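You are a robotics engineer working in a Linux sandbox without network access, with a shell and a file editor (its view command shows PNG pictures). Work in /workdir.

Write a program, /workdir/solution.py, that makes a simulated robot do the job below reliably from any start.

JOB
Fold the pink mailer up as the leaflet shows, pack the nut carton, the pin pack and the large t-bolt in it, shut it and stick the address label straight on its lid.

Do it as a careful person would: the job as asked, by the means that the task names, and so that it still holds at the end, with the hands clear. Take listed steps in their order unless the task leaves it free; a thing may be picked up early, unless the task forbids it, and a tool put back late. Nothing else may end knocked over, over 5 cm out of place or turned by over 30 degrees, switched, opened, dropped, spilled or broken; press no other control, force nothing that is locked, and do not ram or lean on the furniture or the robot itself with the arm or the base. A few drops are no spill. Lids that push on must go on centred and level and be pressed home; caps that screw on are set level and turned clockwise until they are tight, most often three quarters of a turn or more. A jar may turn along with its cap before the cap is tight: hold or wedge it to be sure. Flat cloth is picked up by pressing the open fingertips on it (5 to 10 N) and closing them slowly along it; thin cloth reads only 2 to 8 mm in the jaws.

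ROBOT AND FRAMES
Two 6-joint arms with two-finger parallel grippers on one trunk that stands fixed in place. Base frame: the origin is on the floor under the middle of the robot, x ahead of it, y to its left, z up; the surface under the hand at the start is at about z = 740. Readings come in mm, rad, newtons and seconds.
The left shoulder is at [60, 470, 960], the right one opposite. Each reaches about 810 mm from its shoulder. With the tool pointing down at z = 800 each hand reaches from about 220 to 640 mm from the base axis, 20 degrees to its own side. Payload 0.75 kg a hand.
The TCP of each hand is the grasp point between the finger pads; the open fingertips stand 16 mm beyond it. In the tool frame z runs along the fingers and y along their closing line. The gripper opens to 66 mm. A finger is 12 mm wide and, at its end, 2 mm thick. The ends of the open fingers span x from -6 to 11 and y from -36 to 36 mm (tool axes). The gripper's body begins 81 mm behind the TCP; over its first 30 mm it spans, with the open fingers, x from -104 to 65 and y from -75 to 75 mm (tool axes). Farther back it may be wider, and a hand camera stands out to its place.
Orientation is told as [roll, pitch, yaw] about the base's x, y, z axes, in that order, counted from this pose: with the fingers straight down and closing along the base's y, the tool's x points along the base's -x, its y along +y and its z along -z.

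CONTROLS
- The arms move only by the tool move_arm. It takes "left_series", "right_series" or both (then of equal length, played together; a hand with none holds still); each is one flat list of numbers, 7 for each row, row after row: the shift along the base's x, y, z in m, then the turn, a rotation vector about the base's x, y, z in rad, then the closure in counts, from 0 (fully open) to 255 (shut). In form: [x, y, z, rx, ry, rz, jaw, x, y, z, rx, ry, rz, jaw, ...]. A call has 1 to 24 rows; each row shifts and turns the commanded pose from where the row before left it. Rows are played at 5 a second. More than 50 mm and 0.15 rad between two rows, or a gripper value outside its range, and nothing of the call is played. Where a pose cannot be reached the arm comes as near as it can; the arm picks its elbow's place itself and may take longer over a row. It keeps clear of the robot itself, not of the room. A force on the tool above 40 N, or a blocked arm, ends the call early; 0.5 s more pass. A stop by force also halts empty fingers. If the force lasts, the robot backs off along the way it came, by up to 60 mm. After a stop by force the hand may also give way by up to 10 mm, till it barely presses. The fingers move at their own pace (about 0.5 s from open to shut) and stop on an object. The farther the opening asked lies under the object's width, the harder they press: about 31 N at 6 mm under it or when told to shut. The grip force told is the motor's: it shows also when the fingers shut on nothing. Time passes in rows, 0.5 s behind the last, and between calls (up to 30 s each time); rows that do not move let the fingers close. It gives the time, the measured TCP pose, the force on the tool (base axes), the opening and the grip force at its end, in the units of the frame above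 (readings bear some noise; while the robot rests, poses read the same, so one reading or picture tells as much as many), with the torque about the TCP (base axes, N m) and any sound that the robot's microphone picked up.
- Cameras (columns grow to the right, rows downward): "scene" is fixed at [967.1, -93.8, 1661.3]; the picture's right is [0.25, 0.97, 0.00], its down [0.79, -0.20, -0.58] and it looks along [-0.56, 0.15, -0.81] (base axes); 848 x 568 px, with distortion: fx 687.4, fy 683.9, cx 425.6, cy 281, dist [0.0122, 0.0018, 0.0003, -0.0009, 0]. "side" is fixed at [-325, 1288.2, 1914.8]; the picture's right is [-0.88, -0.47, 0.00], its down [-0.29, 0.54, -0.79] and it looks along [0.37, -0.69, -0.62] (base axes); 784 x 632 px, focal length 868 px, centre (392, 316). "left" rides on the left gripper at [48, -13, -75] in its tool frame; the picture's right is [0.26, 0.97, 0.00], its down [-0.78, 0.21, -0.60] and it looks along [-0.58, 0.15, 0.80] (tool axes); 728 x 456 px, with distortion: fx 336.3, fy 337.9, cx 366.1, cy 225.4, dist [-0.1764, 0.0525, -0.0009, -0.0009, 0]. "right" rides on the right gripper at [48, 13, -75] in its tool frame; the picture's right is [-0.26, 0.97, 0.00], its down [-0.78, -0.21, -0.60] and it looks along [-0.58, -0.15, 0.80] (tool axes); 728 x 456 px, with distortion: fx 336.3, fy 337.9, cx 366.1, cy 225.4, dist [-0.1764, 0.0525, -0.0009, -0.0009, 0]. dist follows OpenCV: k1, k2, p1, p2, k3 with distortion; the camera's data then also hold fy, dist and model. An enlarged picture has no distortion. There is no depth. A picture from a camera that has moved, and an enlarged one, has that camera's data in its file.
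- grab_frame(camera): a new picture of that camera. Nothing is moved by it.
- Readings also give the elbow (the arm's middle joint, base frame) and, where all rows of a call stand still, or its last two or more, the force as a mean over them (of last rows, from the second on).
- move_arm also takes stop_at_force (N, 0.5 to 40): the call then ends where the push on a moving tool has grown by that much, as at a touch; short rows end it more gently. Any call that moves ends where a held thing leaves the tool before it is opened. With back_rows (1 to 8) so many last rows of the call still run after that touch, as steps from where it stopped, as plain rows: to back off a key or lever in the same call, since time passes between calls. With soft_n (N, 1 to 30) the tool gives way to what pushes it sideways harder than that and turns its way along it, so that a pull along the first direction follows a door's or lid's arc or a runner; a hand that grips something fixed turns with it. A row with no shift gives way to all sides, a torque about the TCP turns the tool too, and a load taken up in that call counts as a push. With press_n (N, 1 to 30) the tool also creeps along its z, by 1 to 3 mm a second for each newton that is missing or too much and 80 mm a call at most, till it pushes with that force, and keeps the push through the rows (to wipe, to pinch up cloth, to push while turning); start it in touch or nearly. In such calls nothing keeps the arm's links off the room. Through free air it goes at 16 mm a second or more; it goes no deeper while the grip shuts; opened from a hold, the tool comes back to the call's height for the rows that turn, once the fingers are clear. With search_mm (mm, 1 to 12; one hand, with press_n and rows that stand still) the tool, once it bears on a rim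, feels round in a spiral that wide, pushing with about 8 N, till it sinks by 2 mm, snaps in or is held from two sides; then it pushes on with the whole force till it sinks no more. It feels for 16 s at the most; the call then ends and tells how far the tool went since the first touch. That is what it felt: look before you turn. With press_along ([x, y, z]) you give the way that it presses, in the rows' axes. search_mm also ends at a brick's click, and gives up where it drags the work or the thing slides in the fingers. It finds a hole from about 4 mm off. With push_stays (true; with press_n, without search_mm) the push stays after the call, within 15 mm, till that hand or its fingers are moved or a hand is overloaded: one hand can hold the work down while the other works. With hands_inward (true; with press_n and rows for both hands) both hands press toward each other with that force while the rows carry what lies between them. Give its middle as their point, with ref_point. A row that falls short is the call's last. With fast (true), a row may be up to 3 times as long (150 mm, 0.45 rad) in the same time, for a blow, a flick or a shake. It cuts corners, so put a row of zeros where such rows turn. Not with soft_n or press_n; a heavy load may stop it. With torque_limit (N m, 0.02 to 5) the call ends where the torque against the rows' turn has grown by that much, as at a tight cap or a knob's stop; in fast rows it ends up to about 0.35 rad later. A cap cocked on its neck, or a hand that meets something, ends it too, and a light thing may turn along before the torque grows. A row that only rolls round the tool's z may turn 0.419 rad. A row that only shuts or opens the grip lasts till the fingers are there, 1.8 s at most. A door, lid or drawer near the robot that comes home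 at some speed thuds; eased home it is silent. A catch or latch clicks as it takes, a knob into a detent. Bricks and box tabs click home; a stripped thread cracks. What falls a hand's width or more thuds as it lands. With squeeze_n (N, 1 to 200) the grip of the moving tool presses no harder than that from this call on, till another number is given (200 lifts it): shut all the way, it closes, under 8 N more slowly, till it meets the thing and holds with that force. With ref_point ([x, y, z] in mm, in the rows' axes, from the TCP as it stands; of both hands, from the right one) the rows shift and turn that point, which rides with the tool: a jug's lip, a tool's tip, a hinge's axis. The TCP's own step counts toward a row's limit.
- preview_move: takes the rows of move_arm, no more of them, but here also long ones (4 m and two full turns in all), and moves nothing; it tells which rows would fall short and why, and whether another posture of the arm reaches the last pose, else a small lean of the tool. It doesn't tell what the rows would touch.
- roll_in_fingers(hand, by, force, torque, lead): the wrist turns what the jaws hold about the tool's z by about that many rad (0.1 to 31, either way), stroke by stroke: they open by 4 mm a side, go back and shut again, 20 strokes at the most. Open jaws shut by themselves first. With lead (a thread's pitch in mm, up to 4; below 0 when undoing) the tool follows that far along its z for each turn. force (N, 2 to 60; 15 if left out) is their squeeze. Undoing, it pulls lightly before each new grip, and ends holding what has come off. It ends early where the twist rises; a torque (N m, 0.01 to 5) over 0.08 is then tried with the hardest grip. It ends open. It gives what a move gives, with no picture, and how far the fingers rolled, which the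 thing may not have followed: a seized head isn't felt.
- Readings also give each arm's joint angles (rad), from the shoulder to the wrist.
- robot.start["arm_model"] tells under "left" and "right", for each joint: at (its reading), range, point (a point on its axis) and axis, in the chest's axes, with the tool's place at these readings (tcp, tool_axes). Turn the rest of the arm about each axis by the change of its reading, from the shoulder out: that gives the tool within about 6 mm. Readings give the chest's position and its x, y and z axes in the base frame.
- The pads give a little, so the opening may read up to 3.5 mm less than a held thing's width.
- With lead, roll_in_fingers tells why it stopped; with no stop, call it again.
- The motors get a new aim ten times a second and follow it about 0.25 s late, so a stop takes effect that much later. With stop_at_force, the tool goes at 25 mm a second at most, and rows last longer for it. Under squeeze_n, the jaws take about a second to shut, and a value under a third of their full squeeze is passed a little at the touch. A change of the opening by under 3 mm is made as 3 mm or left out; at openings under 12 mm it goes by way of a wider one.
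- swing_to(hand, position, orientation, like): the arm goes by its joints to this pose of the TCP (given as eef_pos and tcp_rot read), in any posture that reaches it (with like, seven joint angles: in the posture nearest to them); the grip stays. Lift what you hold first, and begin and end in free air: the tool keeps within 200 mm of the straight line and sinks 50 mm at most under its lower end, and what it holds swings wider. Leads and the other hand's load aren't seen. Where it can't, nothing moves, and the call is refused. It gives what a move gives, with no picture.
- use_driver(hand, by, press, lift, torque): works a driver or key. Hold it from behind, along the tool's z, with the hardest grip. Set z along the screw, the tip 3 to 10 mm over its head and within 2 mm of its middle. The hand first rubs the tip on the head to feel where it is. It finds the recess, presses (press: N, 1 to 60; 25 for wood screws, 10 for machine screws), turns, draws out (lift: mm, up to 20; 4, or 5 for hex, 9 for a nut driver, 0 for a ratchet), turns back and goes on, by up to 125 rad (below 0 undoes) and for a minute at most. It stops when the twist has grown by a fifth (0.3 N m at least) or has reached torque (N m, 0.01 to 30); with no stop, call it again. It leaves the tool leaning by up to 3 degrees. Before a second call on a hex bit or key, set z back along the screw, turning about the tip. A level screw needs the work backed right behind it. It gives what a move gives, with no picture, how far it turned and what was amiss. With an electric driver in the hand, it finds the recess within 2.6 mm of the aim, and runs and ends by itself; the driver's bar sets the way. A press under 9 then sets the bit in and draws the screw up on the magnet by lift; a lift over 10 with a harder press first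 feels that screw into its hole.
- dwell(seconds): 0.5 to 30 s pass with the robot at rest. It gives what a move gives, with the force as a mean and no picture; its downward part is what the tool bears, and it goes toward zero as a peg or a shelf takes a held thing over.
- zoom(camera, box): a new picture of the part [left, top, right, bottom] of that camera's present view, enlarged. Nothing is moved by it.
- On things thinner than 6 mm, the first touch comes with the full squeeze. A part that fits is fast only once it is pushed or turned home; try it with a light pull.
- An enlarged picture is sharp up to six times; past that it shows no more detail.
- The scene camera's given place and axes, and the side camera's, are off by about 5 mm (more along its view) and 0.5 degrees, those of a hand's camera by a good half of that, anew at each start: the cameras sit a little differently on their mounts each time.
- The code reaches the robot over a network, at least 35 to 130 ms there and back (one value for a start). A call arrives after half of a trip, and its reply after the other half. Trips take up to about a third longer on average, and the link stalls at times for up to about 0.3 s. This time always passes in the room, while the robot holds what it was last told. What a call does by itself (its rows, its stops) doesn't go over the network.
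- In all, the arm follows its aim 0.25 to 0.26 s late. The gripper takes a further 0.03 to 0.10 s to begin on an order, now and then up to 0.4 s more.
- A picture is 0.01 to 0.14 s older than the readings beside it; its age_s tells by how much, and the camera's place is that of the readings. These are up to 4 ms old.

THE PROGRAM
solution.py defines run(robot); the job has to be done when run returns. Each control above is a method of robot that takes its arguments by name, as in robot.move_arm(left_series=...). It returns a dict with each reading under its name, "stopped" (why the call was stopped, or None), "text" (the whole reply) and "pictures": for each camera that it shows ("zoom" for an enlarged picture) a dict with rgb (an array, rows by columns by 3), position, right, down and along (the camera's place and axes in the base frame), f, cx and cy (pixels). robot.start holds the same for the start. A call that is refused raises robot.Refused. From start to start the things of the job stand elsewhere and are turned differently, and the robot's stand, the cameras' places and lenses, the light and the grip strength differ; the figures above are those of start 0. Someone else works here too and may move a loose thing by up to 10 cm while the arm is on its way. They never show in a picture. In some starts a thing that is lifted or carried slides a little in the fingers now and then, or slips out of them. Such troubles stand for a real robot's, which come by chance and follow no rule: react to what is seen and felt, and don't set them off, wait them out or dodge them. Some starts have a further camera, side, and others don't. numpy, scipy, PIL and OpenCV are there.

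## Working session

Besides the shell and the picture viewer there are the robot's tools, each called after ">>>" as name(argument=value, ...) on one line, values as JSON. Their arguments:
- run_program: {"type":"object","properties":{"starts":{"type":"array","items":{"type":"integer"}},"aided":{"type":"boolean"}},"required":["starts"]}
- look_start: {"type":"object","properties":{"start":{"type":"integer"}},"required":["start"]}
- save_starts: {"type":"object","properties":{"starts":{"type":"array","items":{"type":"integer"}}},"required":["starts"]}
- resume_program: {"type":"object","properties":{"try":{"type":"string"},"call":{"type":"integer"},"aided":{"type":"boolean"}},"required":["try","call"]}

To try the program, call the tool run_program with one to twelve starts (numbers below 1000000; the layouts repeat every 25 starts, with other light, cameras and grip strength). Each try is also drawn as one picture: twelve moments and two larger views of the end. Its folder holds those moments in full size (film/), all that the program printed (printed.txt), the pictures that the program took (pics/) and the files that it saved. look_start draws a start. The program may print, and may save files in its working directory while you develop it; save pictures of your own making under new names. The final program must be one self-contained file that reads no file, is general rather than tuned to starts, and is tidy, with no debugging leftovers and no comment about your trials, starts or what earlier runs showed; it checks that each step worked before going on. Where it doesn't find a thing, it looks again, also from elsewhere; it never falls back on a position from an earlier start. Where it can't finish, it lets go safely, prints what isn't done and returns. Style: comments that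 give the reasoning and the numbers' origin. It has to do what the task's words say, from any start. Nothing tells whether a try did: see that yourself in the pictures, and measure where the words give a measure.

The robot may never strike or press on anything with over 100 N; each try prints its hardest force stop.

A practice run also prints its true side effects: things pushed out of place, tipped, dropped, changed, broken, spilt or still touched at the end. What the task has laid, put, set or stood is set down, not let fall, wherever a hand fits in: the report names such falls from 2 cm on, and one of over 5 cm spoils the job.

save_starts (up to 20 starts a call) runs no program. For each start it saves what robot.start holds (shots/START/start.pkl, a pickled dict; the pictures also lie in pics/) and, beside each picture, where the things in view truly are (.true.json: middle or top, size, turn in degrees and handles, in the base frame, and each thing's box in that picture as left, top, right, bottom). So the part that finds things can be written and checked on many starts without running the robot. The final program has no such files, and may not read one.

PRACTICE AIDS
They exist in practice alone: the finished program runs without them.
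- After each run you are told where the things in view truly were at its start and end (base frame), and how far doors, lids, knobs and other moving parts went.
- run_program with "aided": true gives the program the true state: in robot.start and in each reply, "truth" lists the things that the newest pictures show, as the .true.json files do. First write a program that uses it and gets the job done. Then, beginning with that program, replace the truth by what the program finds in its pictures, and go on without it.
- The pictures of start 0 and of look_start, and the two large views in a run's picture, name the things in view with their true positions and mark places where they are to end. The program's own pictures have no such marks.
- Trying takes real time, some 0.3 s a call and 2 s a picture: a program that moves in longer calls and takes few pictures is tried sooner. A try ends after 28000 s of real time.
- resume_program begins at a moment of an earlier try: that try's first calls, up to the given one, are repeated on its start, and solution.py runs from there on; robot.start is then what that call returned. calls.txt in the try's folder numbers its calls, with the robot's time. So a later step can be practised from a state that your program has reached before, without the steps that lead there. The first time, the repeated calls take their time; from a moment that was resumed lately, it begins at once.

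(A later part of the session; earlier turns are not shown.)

```bash
cd /workdir && ls && wc -l src/*.py
```

```text
__pycache__
an1.py
an2.py
an20.py
an3.py
an30.py
an31.py
an4.py
an5.py
an6.py
an7.py
an8.py
an9.py
base.py
build.sh
cal.pkl
cal1.pkl
cal1.py
cal2.py
cal3.py
cp0_cal.pkl
e1.py
e10.py
e11.py
e12.py
e13.py
e14.py
e15.py
e16.py
e17.py
e18.py
e19.py
e2.py
e20.py
e21.py
e22.py
e23.py
e24.py
e25.py
e26.py
e27.py
e28.py
e29.py
e3.py
e30.py
e31.py
e32.py
e33.py
e4.py
e40.py
e5.py
e50.py
e6.py
e7.py
e8.py
e9.py
ed.py
feas.py
hp.py
hp2.py
last.sh
lib.py
maps.py
mock.py
model.py
montage.py
mos.py
ov.py
pics
room.py
rooms.pkl
runs
seq.py
shots
showmaps.py
solution.py
src
src_0500
src_1140
st.py
start0
summ.py
summ2.py
t1.py
t10.py
t2.py
t3.py
t5.py
t6.py
t7.py
t8.py
t9.py
t_box.py
t_fit.py
t_rough.py
t_tab.py
t_things.py
top.py
v
vv.py
w1.py
why.py
   184 src/a_geom.py
   222 src/b_rig.py
   121 src/c_flat.py
    94 src/d_mailer.py
   150 src/d_see.py
   241 src/e_plan.py
   208 src/e_things.py
   219 src/e_view.py
   573 src/f_fold.py
   245 src/g_pack.py
   120 src/h_label.py
   228 src/i_main.py
   141 src/z_dev.py
  2746 total
```

```bash
cd /workdir && cat src/a_geom.py src/b_rig.py
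```

```text
import copy
import functools
import re

import cv2
import numpy as np
from scipy.optimize import least_squares, minimize
from scipy.spatial.distance import cdist
from scipy.spatial.transform import Rotation

# ---------------------------------------------------------------------------------------------
# Geometry. Lengths are in mm and angles in rad. A pose is a pair (point, 3 x 3 matrix of axes).
# ---------------------------------------------------------------------------------------------
TABLE = 740.0
UP = np.array([0.0, 0.0, 1.0])
DOWN_TOOL = np.diag([-1.0, 1.0, -1.0])
SIDE = {'left': 1, 'right': -1}
rad = np.radians


def vec(*x):
    return np.array(x, float)


def cross(a, b):
    return vec(a[1] * b[2] - a[2] * b[1], a[2] * b[0] - a[0] * b[2], a[0] * b[1] - a[1] * b[0])


def unit(v):
    return np.asarray(v, float) / np.linalg.norm(v)


def turn(w):
    return cv2.Rodrigues(np.asarray(w, float))[0]


def turn_of(axes):
    return Rotation.from_matrix(axes).as_rotvec()


def about_x(a):
    c, s = np.cos(a), np.sin(a)
    return np.array([[1, 0, 0], [0, c, -s], [0, s, c]])


def about_y(a):
    c, s = np.cos(a), np.sin(a)
    return np.array([[c, 0, s], [0, 1, 0], [-s, 0, c]])


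def about_z(a):
    c, s = np.cos(a), np.sin(a)
    return np.array([[c, -s, 0], [s, c, 0], [0, 0, 1]])


def tool_axes(along, closing):
    """Axes of a tool whose fingers point `along` and close as nearly along `closing` as they can."""
    z = unit(along)
    y = unit(np.asarray(closing, float) - z * np.dot(closing, z))
    return np.array([cross(y, z), y, z]).T


def wrap(a):
    return (a + np.pi) % (2 * np.pi) - np.pi


# Link lengths and joint ranges are those of robot.start["arm_model"], without its idle third joint.
UPPER_ARM, ELBOW_SET, FOREARM, HAND = 300.0, 60.0, 300.0, 199.7
TIP = vec(5.5, 0, 16.3)
# The robot does not lead its wrist through the straight position, so the wrist stays bent one way.
JOINT_MIN = vec(-3.054, -1.815, 0.33, -3.054, 0.14, -3.054)
JOINT_MAX = vec(3.054, 1.222, 3.107, 3.054, 2.199, 3.054)


def shoulder(hand):
    return vec(60, 470 * SIDE[hand], 960)


def chain(hand, q):
    """Elbow, wrist, TCP, tool axes and the joints' axes at the joint angles q."""
    g = -SIDE[hand]
    a0 = about_z(g * q[0])
    a1 = a0 @ about_y(q[1])
    a2 = a1 @ about_y(q[2])
    a3 = a2 @ about_z(g * q[3])
    a4 = a3 @ about_y(q[4])
    a5 = a4 @ about_z(g * q[5])
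    elbow = shoulder(hand) + a1 @ vec(ELBOW_SET, 0, UPPER_ARM)
    wrist = elbow + a2[:, 2] * FOREARM
    tcp = wrist + a5[:, 2] * HAND
    return elbow, wrist, tcp, a5, [g * UP, a1[:, 1], a2[:, 1], g * a3[:, 2], a4[:, 1], g * a5[:, 2]]


def jacobian(hand, q):
    elbow, wrist, tcp, _, spin = chain(hand, q)
    lever = tcp - np.array([shoulder(hand)] * 2 + [elbow] + [wrist] * 3)
    return np.hstack([np.cross(spin, lever), spin]).T


def forward(hand, q):
    return chain(hand, q)[2:4]


def inverse(hand, tcp, axes, near=None):
    """Joint angles with the elbow up, or None out of reach. The rolls go on from the angles `near`."""
    g = -SIDE[hand]
    d = tcp - axes[:, 2] * HAND - shoulder(hand)
    upper, set_angle = np.hypot(ELBOW_SET, UPPER_ARM), np.arctan2(ELBOW_SET, UPPER_ARM)
    c = (d @ d - upper ** 2 - FOREARM ** 2) / (2 * upper * FOREARM)
    if abs(c) > 1:
        return None
    bend, bearing = np.arccos(c), np.arctan2(d[1], d[0])
    q1 = (np.arctan2(np.hypot(d[0], d[1]), d[2]) - set_angle
          - np.arctan2(FOREARM * np.sin(bend), upper + FOREARM * np.cos(bend)))
    q2 = bend + set_angle
    m = (about_z(bearing) @ about_y(q1 + q2)).T @ axes
    q = vec(g * bearing, q1, q2, g * np.arctan2(m[1, 2], m[0, 2]),
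            np.arccos(np.clip(m[2, 2], -1, 1)), g * np.arctan2(m[2, 1], -m[2, 0]))
    if near is not None:
        q[3:] = near[3:] + wrap(q[3:] - near[3:])
    return q


class Camera:
    """A picture with the place, axes (as columns: right, down, along) and lens of its camera."""

    def __init__(self, picture, place=None, axes=None):
        self.picture = picture
        self.rgb = picture['rgb']
        self.place = np.array(picture['position'], float) if place is None else place
        self.axes = np.column_stack([picture[k] for k in ('right', 'down', 'along')]) if axes is None else axes
        self.focal = vec(picture['f'], picture.get('fy', picture['f']))
        self.centre = vec(picture['cx'], picture['cy'])
        self.dist = np.array(picture.get('dist', np.zeros(5)), float)
        self.matrix = np.vstack([np.column_stack([np.diag(self.focal), self.centre]), UP])

    def at(self, place, axes):
        return Camera(self.picture, place, axes)

    def nudged(self, x):
        return self.at(self.place + x[:3], turn(x[3:6]) @ self.axes)

    def plain(self):
        """The same view without the distortion of the lens."""
        if not self.dist.any():
            return self
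        picture = dict(self.picture, rgb=cv2.undistort(self.rgb, self.matrix, self.dist), dist=np.zeros(5))
        return Camera(picture, self.place, self.axes)

    def project(self, points):
        p = (np.asarray(points, float) - self.place) @ self.axes
        depth = np.maximum(p[..., 2], 1e-3)
        x, y = p[..., 0] / depth, p[..., 1] / depth
        k1, k2, p1, p2, k3 = self.dist
        r2 = x * x + y * y
        k = 1 + r2 * (k1 + r2 * (k2 + r2 * k3))
        bent = np.stack([x * k + 2 * p1 * x * y + p2 * (r2 + 2 * x * x),
                         y * k + p1 * (r2 + 2 * y * y) + 2 * p2 * x * y], -1)
        return bent * self.focal + self.centre

    def shows(self, points, margin=4):
        p = (np.asarray(points, float) - self.place) @ self.axes
        px = self.project(points)
        size = vec(self.rgb.shape[1], self.rgb.shape[0])
        # Beyond 60 degrees off the axis the lens formula no longer holds.
        return ((p[..., 2] > 20) & (np.hypot(p[..., 0], p[..., 1]) < 1.75 * p[..., 2])
                & (px >= margin).all(-1) & (px < size - 1 - margin).all(-1))

    def rays(self, pixels):
        stop = (cv2.TERM_CRITERIA_COUNT, 20, 0)
        xy = cv2.undistortPointsIter(np.asarray(pixels, float).reshape(-1, 1, 2), self.matrix, self.dist, None, None, stop)
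        return np.column_stack([xy[:, 0], np.ones(len(xy))]) @ self.axes.T

    def on_level(self, pixels, z):
        rays = self.rays(pixels)
        return self.place + rays * ((z - self.place[2]) / rays[:, 2])[:, None]


def sample(image, pixels):
    """Values of a float image at an (n, m, 2) array of pixel places; NaN outside."""
    p = np.clip(pixels, -9, 9999).astype(np.float32)
    return cv2.remap(image, p[..., 0], p[..., 1], cv2.INTER_LINEAR,
                     borderMode=cv2.BORDER_CONSTANT, borderValue=(np.nan,) * 4)


# ---------------------------------------------------------------------------------------------
# The arms. All poses from here on are true poses of the point between the fingertips.
# ---------------------------------------------------------------------------------------------
class Trouble(Exception):
    """A step cannot be done or did not work."""


PLAY = vec(4, 13, 11, 2, 4, 4) / 1000
STIFFNESS = vec(82, 235, 275, 50, 125, 12) * 1000
OPEN, SHUT = 0, 255
NO_LOAD = np.zeros((0, 3))


def jaw_for(opening):
    return float(np.clip(255 * (1 - opening / 66), 0, 255))


class Way:
    """A waypoint: fingertip place, tool axes, jaw order, and the force and the torque about that
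    place (N mm) that the hand is to exert."""

    def __init__(self, tip=None, axes=None, jaw=None, push=(0, 0, 0), twist=(0, 0, 0)):
        self.tip, self.axes, self.jaw = tip, axes, jaw
        self.push, self.twist = vec(*push), vec(*twist)


class Arm:
    def __init__(self, hand, reply):
        self.hand = hand
        self.offsets, self.shift, self.mount = np.zeros(6), np.zeros(3), np.zeros(6)
        self.play, self.eye, self.load = PLAY.copy(), None, NO_LOAD
        self.read(reply)
        self.aim = self.q.copy()
        self.drag = np.zeros(6)
        self.goal = Way(*self.pose(), OPEN)
        self.lookout = self.end = self.q

    def read(self, reply):
        hand = self.hand
        self.tcp = np.array(reply[hand + '_eef_pos'], float)
        self.tcp_axes = Rotation.from_euler('xyz', reply[hand + '_tcp_rot']).as_matrix() @ DOWN_TOOL
        self.q = np.delete(np.array(reply[hand + '_joint angles'], float), 2)
        self.opening = reply[hand + '_opening']
        self.force = np.array(reply.get(hand + '_mean force', reply[hand + '_contact_force']), float)
        self.torque = np.array(reply[hand + '_torque'], float)

    def pose(self, q=None):
        tcp, axes = forward(self.hand, (self.q if q is None else q) + self.offsets)
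        return tcp + self.shift + axes @ TIP, axes

    def joints_for(self, tip, axes, near=None):
        q = inverse(self.hand, tip - self.shift - axes @ TIP, axes, near)
        return None if q is None else q - self.offsets

    def true_camera(self, camera, state=None):
        q, tcp, tcp_axes = state or (self.q, self.tcp, self.tcp_axes)
        tip, axes = self.pose(q)
        seat = tcp_axes.T @ (camera.place - tcp) - TIP + self.mount[:3]
        return camera.at(tip + axes @ seat, axes @ turn(self.mount[3:]) @ tcp_axes.T @ camera.axes)

    def rows(self, ways):
        """Rows of move_arm that lead through the waypoints, one each."""
        rows, at = [], self.q.copy()
        for way in ways:
            q = self.joints_for(way.tip, way.axes, at)
            if q is None or (q < JOINT_MIN).any() or (q > JOINT_MAX).any():
                raise Trouble(f'the {self.hand} hand does not reach {np.round(way.tip)}')
            self.drag = np.clip(self.drag + (q - at) / 0.002, -1, 1)
            at = q
            wrench = np.r_[way.push, way.twist + cross(way.axes @ TIP, way.push)]
            load = jacobian(self.hand, q).T @ wrench / STIFFNESS
            aim = q + self.drag * self.play + load
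            (p0, a0), (p1, a1) = forward(self.hand, self.aim), forward(self.hand, aim)
            rows.append(np.r_[(p1 - p0) / 1000, turn_of(a1 @ a0.T), way.jaw])
            self.aim, self.end = aim, q
        return np.array(rows)

    def stop(self):
        """After a stop the robot aims at where it is."""
        self.aim, self.drag, self.goal = self.q.copy(), np.zeros(6), Way(*self.pose(), self.goal.jaw)

    def learn_aim(self):
        seen = self.q + self.drag * self.play
        self.aim += 0.6 * (np.abs(self.drag) > 0.99) * (seen - self.aim)


def between(a, b, t):
    return Way(a.tip + (b.tip - a.tip) * t, turn(turn_of(b.axes @ a.axes.T) * t) @ a.axes, b.jaw,
               a.push + (b.push - a.push) * t, a.twist + (b.twist - a.twist) * t)


class Rig:
    real = True

    def __init__(self, robot):
        self.robot = robot
        self.arms = {hand: Arm(hand, robot.start) for hand in SIDE}
        self.room, self.clicks, self.cost, self.limit = Room({}), 0, 0.0, HOPELESS

    def __getitem__(self, hand):
        return self.arms[hand]

    def take(self, reply):
        for arm in self.arms.values():
            arm.read(reply)
        self.clicks += sum(line.count('click') for line in reply['text'].splitlines() if line.startswith('heard'))
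        return reply

    def move(self, paths, step=25.0, free=True, rest=0, **options):
        paths = {h: list(p) if isinstance(p, (list, tuple)) else [p] for h, p in paths.items()}
        dense = {h: [] for h in paths}
        last = {h: self[h].goal for h in paths}
        for i in range(max(map(len, paths.values()))):
            ends, count = {}, 1
            for h, path in paths.items():
                a, b = last[h], path[min(i, len(path) - 1)]
                ends[h] = b = Way(a.tip if b.tip is None else np.asarray(b.tip, float),
                                  a.axes if b.axes is None else b.axes, a.jaw if b.jaw is None else b.jaw,
                                  b.push, b.twist)
                count = max(count, np.linalg.norm(b.tip - a.tip) / step,
                            np.linalg.norm(turn_of(b.axes @ a.axes.T)) / min(0.135, step / 120))
            count = int(np.ceil(count - 1e-6))
            for h in paths:
                dense[h] += [between(last[h], ends[h], (k + 1) / count) for k in range(count)]
            last = ends
        dense = {h: ways + ways[-1:] * rest for h, ways in dense.items()}
        while dense:
            done = self.play({h: self[h].rows(ways) for h, ways in dense.items()}, options)
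            dense = {h: ways[done:] for h, ways in dense.items() if ways[done:]}
        for h in paths:
            self[h].goal = last[h]
            if free:
                self[h].learn_aim()

    def play(self, rows, options):
        """Plays the rows and tells how many of them are done."""
        # A row may hold 50 mm and 0.15 rad; the allowance for friction can push one over that.
        parts = np.ceil(np.max([np.maximum(np.linalg.norm(r[:, :3], axis=1) / 0.049, np.linalg.norm(r[:, 3:6], axis=1) / 0.149)
                                for r in rows.values()], 0)).clip(1).astype(int)
        for r in rows.values():
            r[:, :6] /= parts[:, None]
        rows, count = {h: r.repeat(parts, 0) for h, r in rows.items()}, parts.sum()
        for i in range(0, count, 24):
            series = {h + '_series': np.concatenate(r[i:i + 24]).tolist() for h, r in rows.items()}
            borne = {h: arm.force[2] for h, arm in self.arms.items()}
            reply = self.take(self.robot.move_arm(**series, **options))
            failure = reply['stopped'] or ('out of reach' in reply['text'] and 'a row fell short')
            if failure:
                for h in rows:
                    self[h].stop()
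                # A stop also takes the push off a hand that holds the mailer down. It is put back on.
                for h, arm in self.arms.items():
                    if reply['stopped'] and (goal := arm.goal).push.any() and arm.force[2] < borne[h] / 2:
                        arm.stop()
                        self.move({h: Way(push=goal.push, twist=goal.twist)}, free=False, rest=1)
                # The robot takes card that gives way between the fingers for a thing that is lost.
                lost = re.search(r'row (\d+).*held thing left', failure)
                if lost and not any(len(self[h].load) for h in rows):
                    return np.searchsorted(parts.cumsum(), i + int(lost[1]) - 1, 'right')
                raise Trouble(f'a move was stopped: {failure}')
        return len(parts)

    def wait(self, seconds):
        self.take(self.robot.dwell(seconds=seconds))

    def check(self, condition, complaint):
        if not condition:
            raise Trouble(complaint)

    def settle(self, hands, within=1.0, tries=3):
        for _ in range(tries):
            off = [h for h in hands if np.linalg.norm(self[h].pose()[0] - self[h].goal.tip) > within]
            if not off:
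                return
            self.move({h: Way() for h in off}, rest=1)

    def look(self, name):
        camera = Camera(self.robot.grab_frame(camera=name)['pictures'][name])
        if name not in SIDE:
            return camera
        arm = self[name]
        arm.eye = camera.at(arm.tcp_axes.T @ (camera.place - arm.tcp), arm.tcp_axes.T @ camera.axes)
        return arm.true_camera(camera)

    def look_at(self, hand, points):
        """A picture from a hand that is enlarged to hold just the points."""
        arm = self[hand]
        if arm.eye is None:
            self.look(hand)
        camera = arm.true_camera(arm.eye.at(arm.tcp + arm.tcp_axes @ arm.eye.place, arm.tcp_axes @ arm.eye.axes))
        size = vec(*camera.rgb.shape[1::-1])
        pixels = camera.project(points[camera.shows(points, -150)]).clip(0, size)
        low, high = (pixels.min(0), pixels.max(0)) if len(pixels) else (0 * size, size)
        extent = size * np.clip(((high - low + 16) / size).max(), 1 / 6, 1)
        corner = np.clip((low + high - extent) / 2, 0, size - extent)
        box = [int(x) for x in np.r_[corner, corner + extent]]
        return arm.true_camera(Camera(self.robot.zoom(camera=hand, box=box)['pictures']['zoom']))


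class Rehearsal(Rig):
    """A rig that only pretends to move, to find out whether a step can be done and at what cost."""
    real = False

    def __init__(self, rig, frame, limit):
        self.arms = {hand: copy.copy(arm) for hand, arm in rig.arms.items()}
        self.room, self.clicks, self.cost, self.limit = rig.room, 0, 0.0, limit
        set_lookouts(self, frame)
        for arm in self.arms.values():
            arm.q = arm.lookout
            arm.stop()

    def play(self, rows, options):
        for hand in rows:
            self[hand].q = self[hand].end
        self.clicks += 2
        return len(rows[hand])

    def settle(self, *arguments):
        pass

    wait = check = settle
```

```bash
cd /workdir && cat src/c_flat.py src/d_mailer.py src/d_see.py
```

```text
# ---------------------------------------------------------------------------------------------
# The flat blank, and calibration of the arms on it.
# ---------------------------------------------------------------------------------------------
CARD = 1.6
CUT_EDGES = [
    [(-111.8, 10.5), (-111.8, 83.5)], [(-110, 83.7), (-108.8, 107), (-94.5, 132.7), (-60, 132.7)],
    [(-54.7, 128), (-54.7, 144)], [(-51.5, 144.5), (-48.3, 204.8), (-38, 204.8)], [(-18, 204.8), (18, 204.8)],
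    [(38, 204.8), (48.3, 204.8), (51.5, 144.5)], [(54.7, 144), (54.7, 128)],
    [(60, 132.7), (94.5, 132.7), (108.8, 107), (110, 83.7)],
    [(113.5, 80), (116.5, 92), (124, 103.5), (134, 113), (145, 120.5), (157, 127.3), (193.7, 127.3), (211, 79)],
    [(216.5, 73.5), (246.5, 73.5), (255, 71.8), (262, 67), (266.8, 60), (268.5, 51.5), (268.5, 0)]]


def edge_points(lines, step=3.0):
    points, normals = [], []
    for line in lines:
        for a, b in zip(np.array(line, float), np.array(line[1:], float)):
            length = np.linalg.norm(b - a)
            t = (b - a) / length
            for s in np.linspace(2, length - 2, max(2, int(length / step))):
                points.append(np.r_[a + t * s, 0])
                normals.append(vec(-t[1], t[0], 0))
    mirror = vec(1, -1, 1)
    return np.vstack([points, points * mirror]), np.vstack([normals, normals * mirror])


OUTLINE, OUTWARD = edge_points(CUT_EDGES)


class Frame:
    """A level frame on the table."""

    def __init__(self, x, y, yaw, z=TABLE):
        self.origin, self.yaw, self.axes = vec(x, y, z), yaw, about_z(yaw)

    def __call__(self, *point):
        return self.origin + np.asarray(point[0] if len(point) == 1 else point, float) @ self.axes.T

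    def way(self, *direction):
        return np.asarray(direction[0] if len(direction) == 1 else direction, float) @ self.axes.T

    def local(self, point):
        return (np.asarray(point, float) - self.origin) @ self.axes


def pinkness(rgb):
    f = cv2.GaussianBlur(rgb.astype(np.float32), (0, 0), 0.8)
    r, g, b = f[..., 0], f[..., 1], f[..., 2]
    return 3 * (b - g + 0.25 * (r - g)) / (r + g + b + 40), f.mean(2)


def find_edges(camera, pink, light, points, outward, reach):
    px = camera.project(points)
    t = camera.project(points + np.cross(UP, outward)) - px
    n = np.column_stack([-t[:, 1], t[:, 0]]) / np.linalg.norm(t, axis=1)[:, None]
    n *= np.sign(((camera.project(points + outward) - px) * n).sum(1))[:, None]
    s = np.arange(-reach - 3, reach + 3.01, 0.5)
    lines = px[:, None] + s[None, :, None] * n[:, None]
    a, l = sample(pink, lines), sample(light, lines)
    drop = a[:, 4:-8] - a[:, 8:-4]
    hidden = np.minimum(l[:, :-12], l[:, 12:]) < 0.45 * np.maximum(l[:, :-12], l[:, 12:])
    drop = np.where(np.isnan(drop) | hidden | ~(a[:, :-12] > 0.02) | ~(a[:, 12:] < 0.02), 0, drop)
    i, k = drop.argmax(1).clip(1, drop.shape[1] - 2), np.arange(len(px))
    y0, y1, y2 = drop[k, i - 1], drop[k, i], drop[k, i + 1]
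    off = s[6:-6][i] + 0.5 * np.clip(0.5 * (y0 - y2) / np.minimum(y0 - 2 * y1 + y2, -1e-9), -1, 1)
    found = y1 > 0.08
    return points[found], (px + off[:, None] * n)[found], n[found]


def camera_from_blank(camera, blank):
    pink, light = pinkness(camera.rgb)
    points, outward = blank(OUTLINE + CARD * UP), blank.way(OUTWARD)
    sight, model = Sight(camera, blank.origin), Mailer(blank)
    plain = sight.camera

    def overlap(x):
        sight.camera = plain.nudged(np.r_[0, 0, 0, x])
        return sight.overlap(model) - 1e5 * x @ x

    x = np.r_[0, 0, 0, climb(overlap, 3, 0.04, 0.004)]
    for reach in (20, 12, 6, 4, 3):
        view = camera.nudged(x)
        seen = view.shows(points)
        if seen.sum() < 40:
            return None
        p, px, n = find_edges(view, pink, light, points[seen], outward[seen], reach)
        if len(p) < 40:
            return None
        fit = least_squares(lambda x: np.r_[((camera.nudged(x).project(p) - px) * n).sum(1), x[:3] / 20, x[3:] / 0.08],
                            x, loss='cauchy', f_scale=max(reach / 6, 0.5), x_scale=[1] * 3 + [0.004] * 3)
        x = fit.x
    hits = (np.abs(fit.fun[:-6]) < 1).sum()
    if hits < 100:
        return None
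    spread = np.linalg.inv(fit.jac.T @ fit.jac) * 0.3 ** 2 + np.diag([0.3 ** 2] * 3 + [0.001 ** 2] * 3)
    return camera.nudged(x), np.linalg.cholesky(np.linalg.inv(spread)).T


ERROR_SPREAD = np.r_[rad([2, 0.5, 0.5, 5, 2, 4]), 8, 8, 3, 3, 3, 4, rad([0.4] * 3)]


def fit_arms(rig, views, blank):
    """views: (hand, state, camera as read, camera found, weights)"""
    def apply(x):
        for i, arm in enumerate(rig.arms.values()):
            arm.offsets, arm.shift, arm.mount = np.split(x[15 * i:15 * i + 15] * ERROR_SPREAD, [6, 9])
        return Frame(blank.origin[0] + 20 * x[30], blank.origin[1] + 20 * x[31], blank.yaw + 0.1 * x[32])

    def misfit(x):
        moved, out = apply(x), []
        spin = moved.axes @ blank.axes.T
        for hand, state, told, found, weights in views:
            camera = rig[hand].true_camera(told, state)
            out.append(weights @ np.r_[camera.place - moved(blank.local(found.place)),
                                       turn_of(camera.axes @ (spin @ found.axes).T)])
        return np.r_[np.ravel(out), x]

    fit = least_squares(misfit, np.zeros(33), loss='soft_l1', f_scale=2)
    return apply(fit.x), np.linalg.norm(fit.fun[:-33].reshape(-1, 6), axis=1)



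# ---------------------------------------------------------------------------------------------
# The mailer as a tree of flat panels, measured on pictures of the blank. u points from the middle
# of the base to the lid, v to the left. An angle is 0 where a panel lies flat with its parent.
# ---------------------------------------------------------------------------------------------
def mirrored(half):
    return half + [(u, -v) for u, v in half[::-1]]


def make_panels():
    """name: (parent, point on the crease, direction from the crease outward, outline)"""
    panels = {
        'base': (None, (0, 0), (1, 0), mirrored([(-53.5, 85.5), (53.5, 85.5)])),
        'front': ('base', (-53.5, 0), (-1, 0), mirrored([(-101.3, 0.1), (-104.4, 7.4), (-111.8, 10.5), (-111.8, 83.7),
                                                         (-53.5, 83.7)])),
        'back': ('base', (53.5, 0), (1, 0), mirrored([(53.5, 83.7), (111.5, 83.7)])),
        'lid': ('back', (111.5, 0), (1, 0), mirrored([(111.5, 77.5), (215.5, 77.5)])),
        'flap': ('lid', (215.5, 0), (1, 0), mirrored([(215.5, 73.5), (246.5, 73.5), (255, 71.8), (262, 67),
                                                      (266.8, 60), (268.5, 51.5)]))}
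    ear = [(56, 83.7), (56, 128.7), (60, 132.7), (94.5, 132.7), (108.8, 107), (110, 83.7)]
    for side, s in SIDE.items():
        for name, parent, u, v, outline in (
                ('front ear', 'front', -78, 83.7, [(-u, v) for u, v in ear]),
                ('back ear', 'back', 78, 83.7, ear),
                ('outer', 'base', 0, 85.5, [(-54.7, 85.5), (-54.7, 143), (54.7, 143), (54.7, 85.5)]),
                ('top', side + ' outer', 0, 143, [(-52, 143), (-51.5, 148), (51.5, 148), (52, 143)]),
                ('inner', side + ' top', 0, 148, [(-51.5, 148), (-48.3, 204.8), (48.3, 204.8), (51.5, 148)]),
                ('wing', 'lid', 175, 77.5, [(113, 77.5), (113.5, 80), (116.5, 92), (124, 103.5), (134, 113),
                                            (145, 120.5), (157, 127.3), (193.7, 127.3), (211.5, 77.5)])):
            panels[f'{side} {name}'] = (parent, (u, s * v), (0, s), [(u, s * v) for u, v in outline])
    return panels


PANELS = make_panels()


def family(name):
    """A panel and all that hang on it."""
    return [name] + [kin for child, panel in PANELS.items() if panel[0] == name for kin in family(child)]


def along_lines(corners, step, closed=True):
    corners = np.asarray(corners, float)
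    ends = zip(corners, np.roll(corners, -1, 0) if closed else corners[1:])
    return np.vstack([np.linspace(a, b, int(np.linalg.norm(b - a) / step) + 1, endpoint=False) for a, b in ends])


def flat(points):
    """Places (u, v) on the blank as points in the middle of the card's thickness."""
    points = np.asarray(points, float)
    return np.concatenate([points, np.full(points.shape[:-1] + (1,), CARD / 2)], -1)


def inside(outline, step, margin):
    """A grid of places that lie within an outline by the margin at least."""
    outline = np.array(outline, np.float32)
    low, high = outline.min(0) + margin, outline.max(0) - margin
    us, vs = (np.linspace(a, b, max(int((b - a) / step), 0) + 2) for a, b in zip(low, high))
    return np.reshape([(u, v) for u in us for v in vs if cv2.pointPolygonTest(outline, (u, v), True) > margin - 0.1], (-1, 2))


RIMS = {name: flat(np.vstack([along_lines(panel[3], 12), inside(panel[3], 22, 17)])) for name, panel in PANELS.items()}


class Mailer:
    def __init__(self, frame, angles=None):
        self.frame = frame
        self.angles = dict(angles or dict.fromkeys(PANELS, 0.0))
        self.placings = {'base': (frame.axes, frame.origin)}

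    def bent(self, changes):
        return Mailer(self.frame, {**self.angles, **changes})

    def is_boxed(self):
        return min(self.angles[side + ' outer'] for side in SIDE) > 80

    def placing(self, name):
        """Rotation and shift that take a panel from the flat blank to where it is."""
        if name not in self.placings:
            parent, point, (u, v), _ = PANELS[name]
            axes, origin = self.placing(parent)
            bend, point = turn(vec(v, -u, 0) * rad(self.angles[name])), vec(*point, CARD / 2)
            self.placings[name] = axes @ bend, origin + axes @ (point - bend @ point)
        return self.placings[name]

    def point(self, name, points):
        axes, origin = self.placing(name)
        return origin + np.asarray(points, float) @ axes.T

    def cloud(self, leave_out=()):
        """Points on the rims of the panels, as far as they stand up from the table."""
        points = np.vstack([self.point(name, RIMS[name]) for name in PANELS if name not in leave_out])
        return points[points[:, 2] > TABLE + 5]


# ---------------------------------------------------------------------------------------------
# Seeing the mailer: its model is moved and bent till it covers the pink of the pictures and its
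# edges lie on theirs.
# ---------------------------------------------------------------------------------------------
def colours(rgb, blur):
    """Logarithms of brightness, of magenta against green and of blue against red. Shade shifts only
    the first. In any light the second is about 0.37 on the card and 0 or less on all else."""
    r, g, b = np.log(cv2.GaussianBlur(rgb.astype(np.float32), (0, 0), blur) + 6).transpose(2, 0, 1)
    return np.dstack([(r + g + b) / 3, r + b - 2 * g, b - r])


def panel_map():
    """The number of the panel at each millimetre of the blank, counted from u = -130 and v = -220."""
    numbers = np.full((440, 420), -1, np.int16)
    for i, panel in enumerate(PANELS.values()):
        cv2.fillPoly(numbers, [np.round(np.add(panel[3], (130, 220))).astype(np.int32)], i)
    return numbers


def panel_edges(step=4.0):
    """Short pieces of all the panels' outlines: panel number, middle, and half the piece as a vector."""
    pieces = []
    for i, panel in enumerate(PANELS.values()):
        ends = along_lines(panel[3], step)
        half = (np.roll(ends, -1, 0) - ends) / 2
        # The pieces lie on the two faces of the card by turns.
        face = CARD * (np.arange(len(ends)) % 2)
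        pieces.append(np.column_stack([np.full(len(ends), i), ends + half, face, half, 0 * face]))
    pieces = np.vstack(pieces)
    return pieces[:, 0].astype(int), pieces[:, 1:4], pieces[:, 4:]


PANEL_MAP = panel_map()
EDGE_PANEL, EDGE_MIDDLE, EDGE_HALF = panel_edges()
CORNERS = [flat(panel[3]) for panel in PANELS.values()]


class Sight:
    """A picture prepared for comparing with the model of the mailer. Scores are in mm of edge."""

    def __init__(self, camera, near):
        self.camera = camera = camera.plain()
        self.scale = camera.focal[0] / np.linalg.norm(near - camera.place)
        light, magenta, _ = colours(camera.rgb, 1.2).transpose(2, 0, 1)
        # The robot is black, and what it hides counts neither way.
        self.pink = (np.clip((magenta - 0.19) / 0.08, -1, 1) * np.clip((light - 3.3) / 0.9, 0.15, 1))[::2, ::2].copy()
        self.slopes = {}

    def excuse(self, points):
        """What is not pink within the hull of the points no longer counts."""
        within = cv2.fillConvexPoly(np.zeros(self.pink.shape, np.uint8), convex(self.camera.project(points) / 2), 1, shift=4)
        self.pink[(within > 0) & (self.pink < 0)] = 0

    def silhouette(self, mailer):
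        mask = np.zeros(self.pink.shape, np.uint8)
        corners = self.camera.project(np.vstack([mailer.point(*each) for each in zip(PANELS, CORNERS)]))
        corners = np.round(8 * corners.clip(-3000, 3000)).astype(np.int32)
        for polygon in np.split(corners, np.cumsum([len(c) for c in CORNERS])[:-1]):
            cv2.fillPoly(mask, [polygon], 1, shift=4)
        return mask

    def overlap(self, mailer):
        """4 square millimetres of pink under the model weigh as much as 1 mm of edge."""
        mask = self.silhouette(mailer)
        return cv2.mean(self.pink, mask)[0] * cv2.countNonZero(mask) / self.scale ** 2

    def share(self, mailer):
        """Of what the model covers and the robot does not hide: 1 if all is pink, -1 if nothing is."""
        under = self.pink[self.silhouette(mailer) > 0]
        return under.sum() / (np.abs(under).sum() + 2000 * self.scale ** 2 / 4 * 0.1)

    def edges(self, mailer, blur):
        """For each piece of edge: the length of it that is in sight, and how sharp an edge lies there (0 to 1)."""
        if blur not in self.slopes:
            c = colours(self.camera.rgb, max(blur * self.scale, 0.7)) * np.float32((1, 1.5, 0.7))
            self.slopes[blur] = [cv2.Sobel(c, -1, *d) * np.float32(max(blur * self.scale, 1) / 8) for d in ((1, 0), (0, 1))]
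        axes, origin = map(np.array, zip(*map(mailer.placing, PANELS)))
        middle = origin[EDGE_PANEL] + np.einsum('nij,nj->ni', axes[EDGE_PANEL], EDGE_MIDDLE)
        half = np.einsum('nij,nj->ni', axes[EDGE_PANEL], EDGE_HALF)
        eye = np.einsum('pi,pij->pj', self.camera.place - origin, axes)[:, None]
        rays = (middle - self.camera.place) @ axes
        reach = (CARD / 2 - eye[..., 2]) / (rays[..., 2] + 1e-9)
        u, v = ((eye[..., k] + reach * rays[..., k] + shift).clip(0, 419).astype(int) for k, shift in ((0, 130.5), (1, 220.5)))
        hidden = ((PANEL_MAP[v, u] == np.arange(len(PANELS))[:, None]) & (reach < 0.9995)).any(0)
        pixels = self.camera.project(middle)
        along = self.camera.project(middle + half) - pixels
        length = np.linalg.norm(along, axis=1) + 1e-6
        c, s = (along / length[:, None]).T[..., None]
        dx, dy = (sample(slope, pixels[None])[0] for slope in self.slopes[blur])
        across, lengthwise = (((dy * c - dx * s) ** 2).sum(1), ((dx * c + dy * s) ** 2).sum(1))
        sharp = np.sqrt(across) / (np.sqrt(across) + 3 * np.sqrt(lengthwise) + 0.08)
        return np.where(hidden | np.isnan(sharp), 0, 2 * length / self.scale), np.nan_to_num(sharp)

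    def score(self, mailer, blur):
        length, sharp = self.edges(mailer, blur)
        return 0.25 * self.overlap(mailer) + length @ (sharp - 0.15)


def moved(mailer, x):
    """The mailer shifted by x[0] and x[1] and turned by x[2], which is in mm at a radius of 100 mm."""
    return Mailer(Frame(*(mailer.frame.origin[:2] + x[:2]), mailer.frame.yaw + x[2] / 100), mailer.angles)


def climb(score, count, step, fine):
    """Where a score of `count` numbers is highest, from zeros on."""
    simplex = step * np.vstack([np.zeros(count), np.eye(count)])
    return minimize(lambda x: -score(x), simplex[0], method='Nelder-Mead',
                    options=dict(initial_simplex=simplex, xatol=fine, fatol=np.inf, maxfev=40 * count)).x


def fit_mailer(cameras, mailer, loose):
    """The mailer as the pictures show it. `loose` gives the range of each angle that is not known."""
    sights = [Sight(camera, mailer.frame(0, 0, 40)) for camera in cameras]
    # The box may hold the items or bear the label.
    for sight in sights if mailer.is_boxed() else ():
        sight.excuse(mailer.frame(block_rims((-45, -66, 2), (45, 66, 59), 200)))

    def score(m, blur):
        return sum(sight.score(m, blur) for sight in sights)

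    def scan(m):
        for name, (low, high) in loose.items():
            m = max((m.bent({name: a}) for a in np.arange(low, high + 0.1, 3)), key=lambda m: score(m, 1.6))
        return m

    def cover(m, step):
        return moved(m, climb(lambda x: sum(sight.overlap(moved(m, x)) for sight in sights), 3, step, 1.5))

    def polish(m, blur):
        def varied(x):
            return moved(m, x).bent({name: m.angles[name] + by for name, by in zip(loose, x[3:])})
        return varied(climb(lambda x: score(varied(x), blur), 3 + len(loose), 1.5 * blur, 0.3))

    # Either it is about where it was, or it has been shifted.
    guesses = scan(mailer), scan(cover(scan(cover(mailer, 20)), 4))
    return polish(max((polish(m, 1.6) for m in guesses), key=lambda m: score(m, 1.6)), 0.8), sights


def rough_blank(cameras):
    """The flat blank, wherever it lies before the robot, and the share of it that is seen pink."""
    sights = [Sight(camera, vec(350, 0, TABLE)) for camera in cameras]

    def overlap(m):
        return sum(sight.overlap(m) for sight in sights)

    guesses = [Mailer(Frame(330, y, yaw)) for y in (-180, 0, 180) for yaw in (-1.2, -0.6, 0, 0.6, 1.2)]
    blank = max((moved(m, climb(lambda x: overlap(moved(m, x)), 3, 30, 3)) for m in guesses), key=overlap)
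    return blank.frame, max(sight.share(blank) for sight in sights)
```

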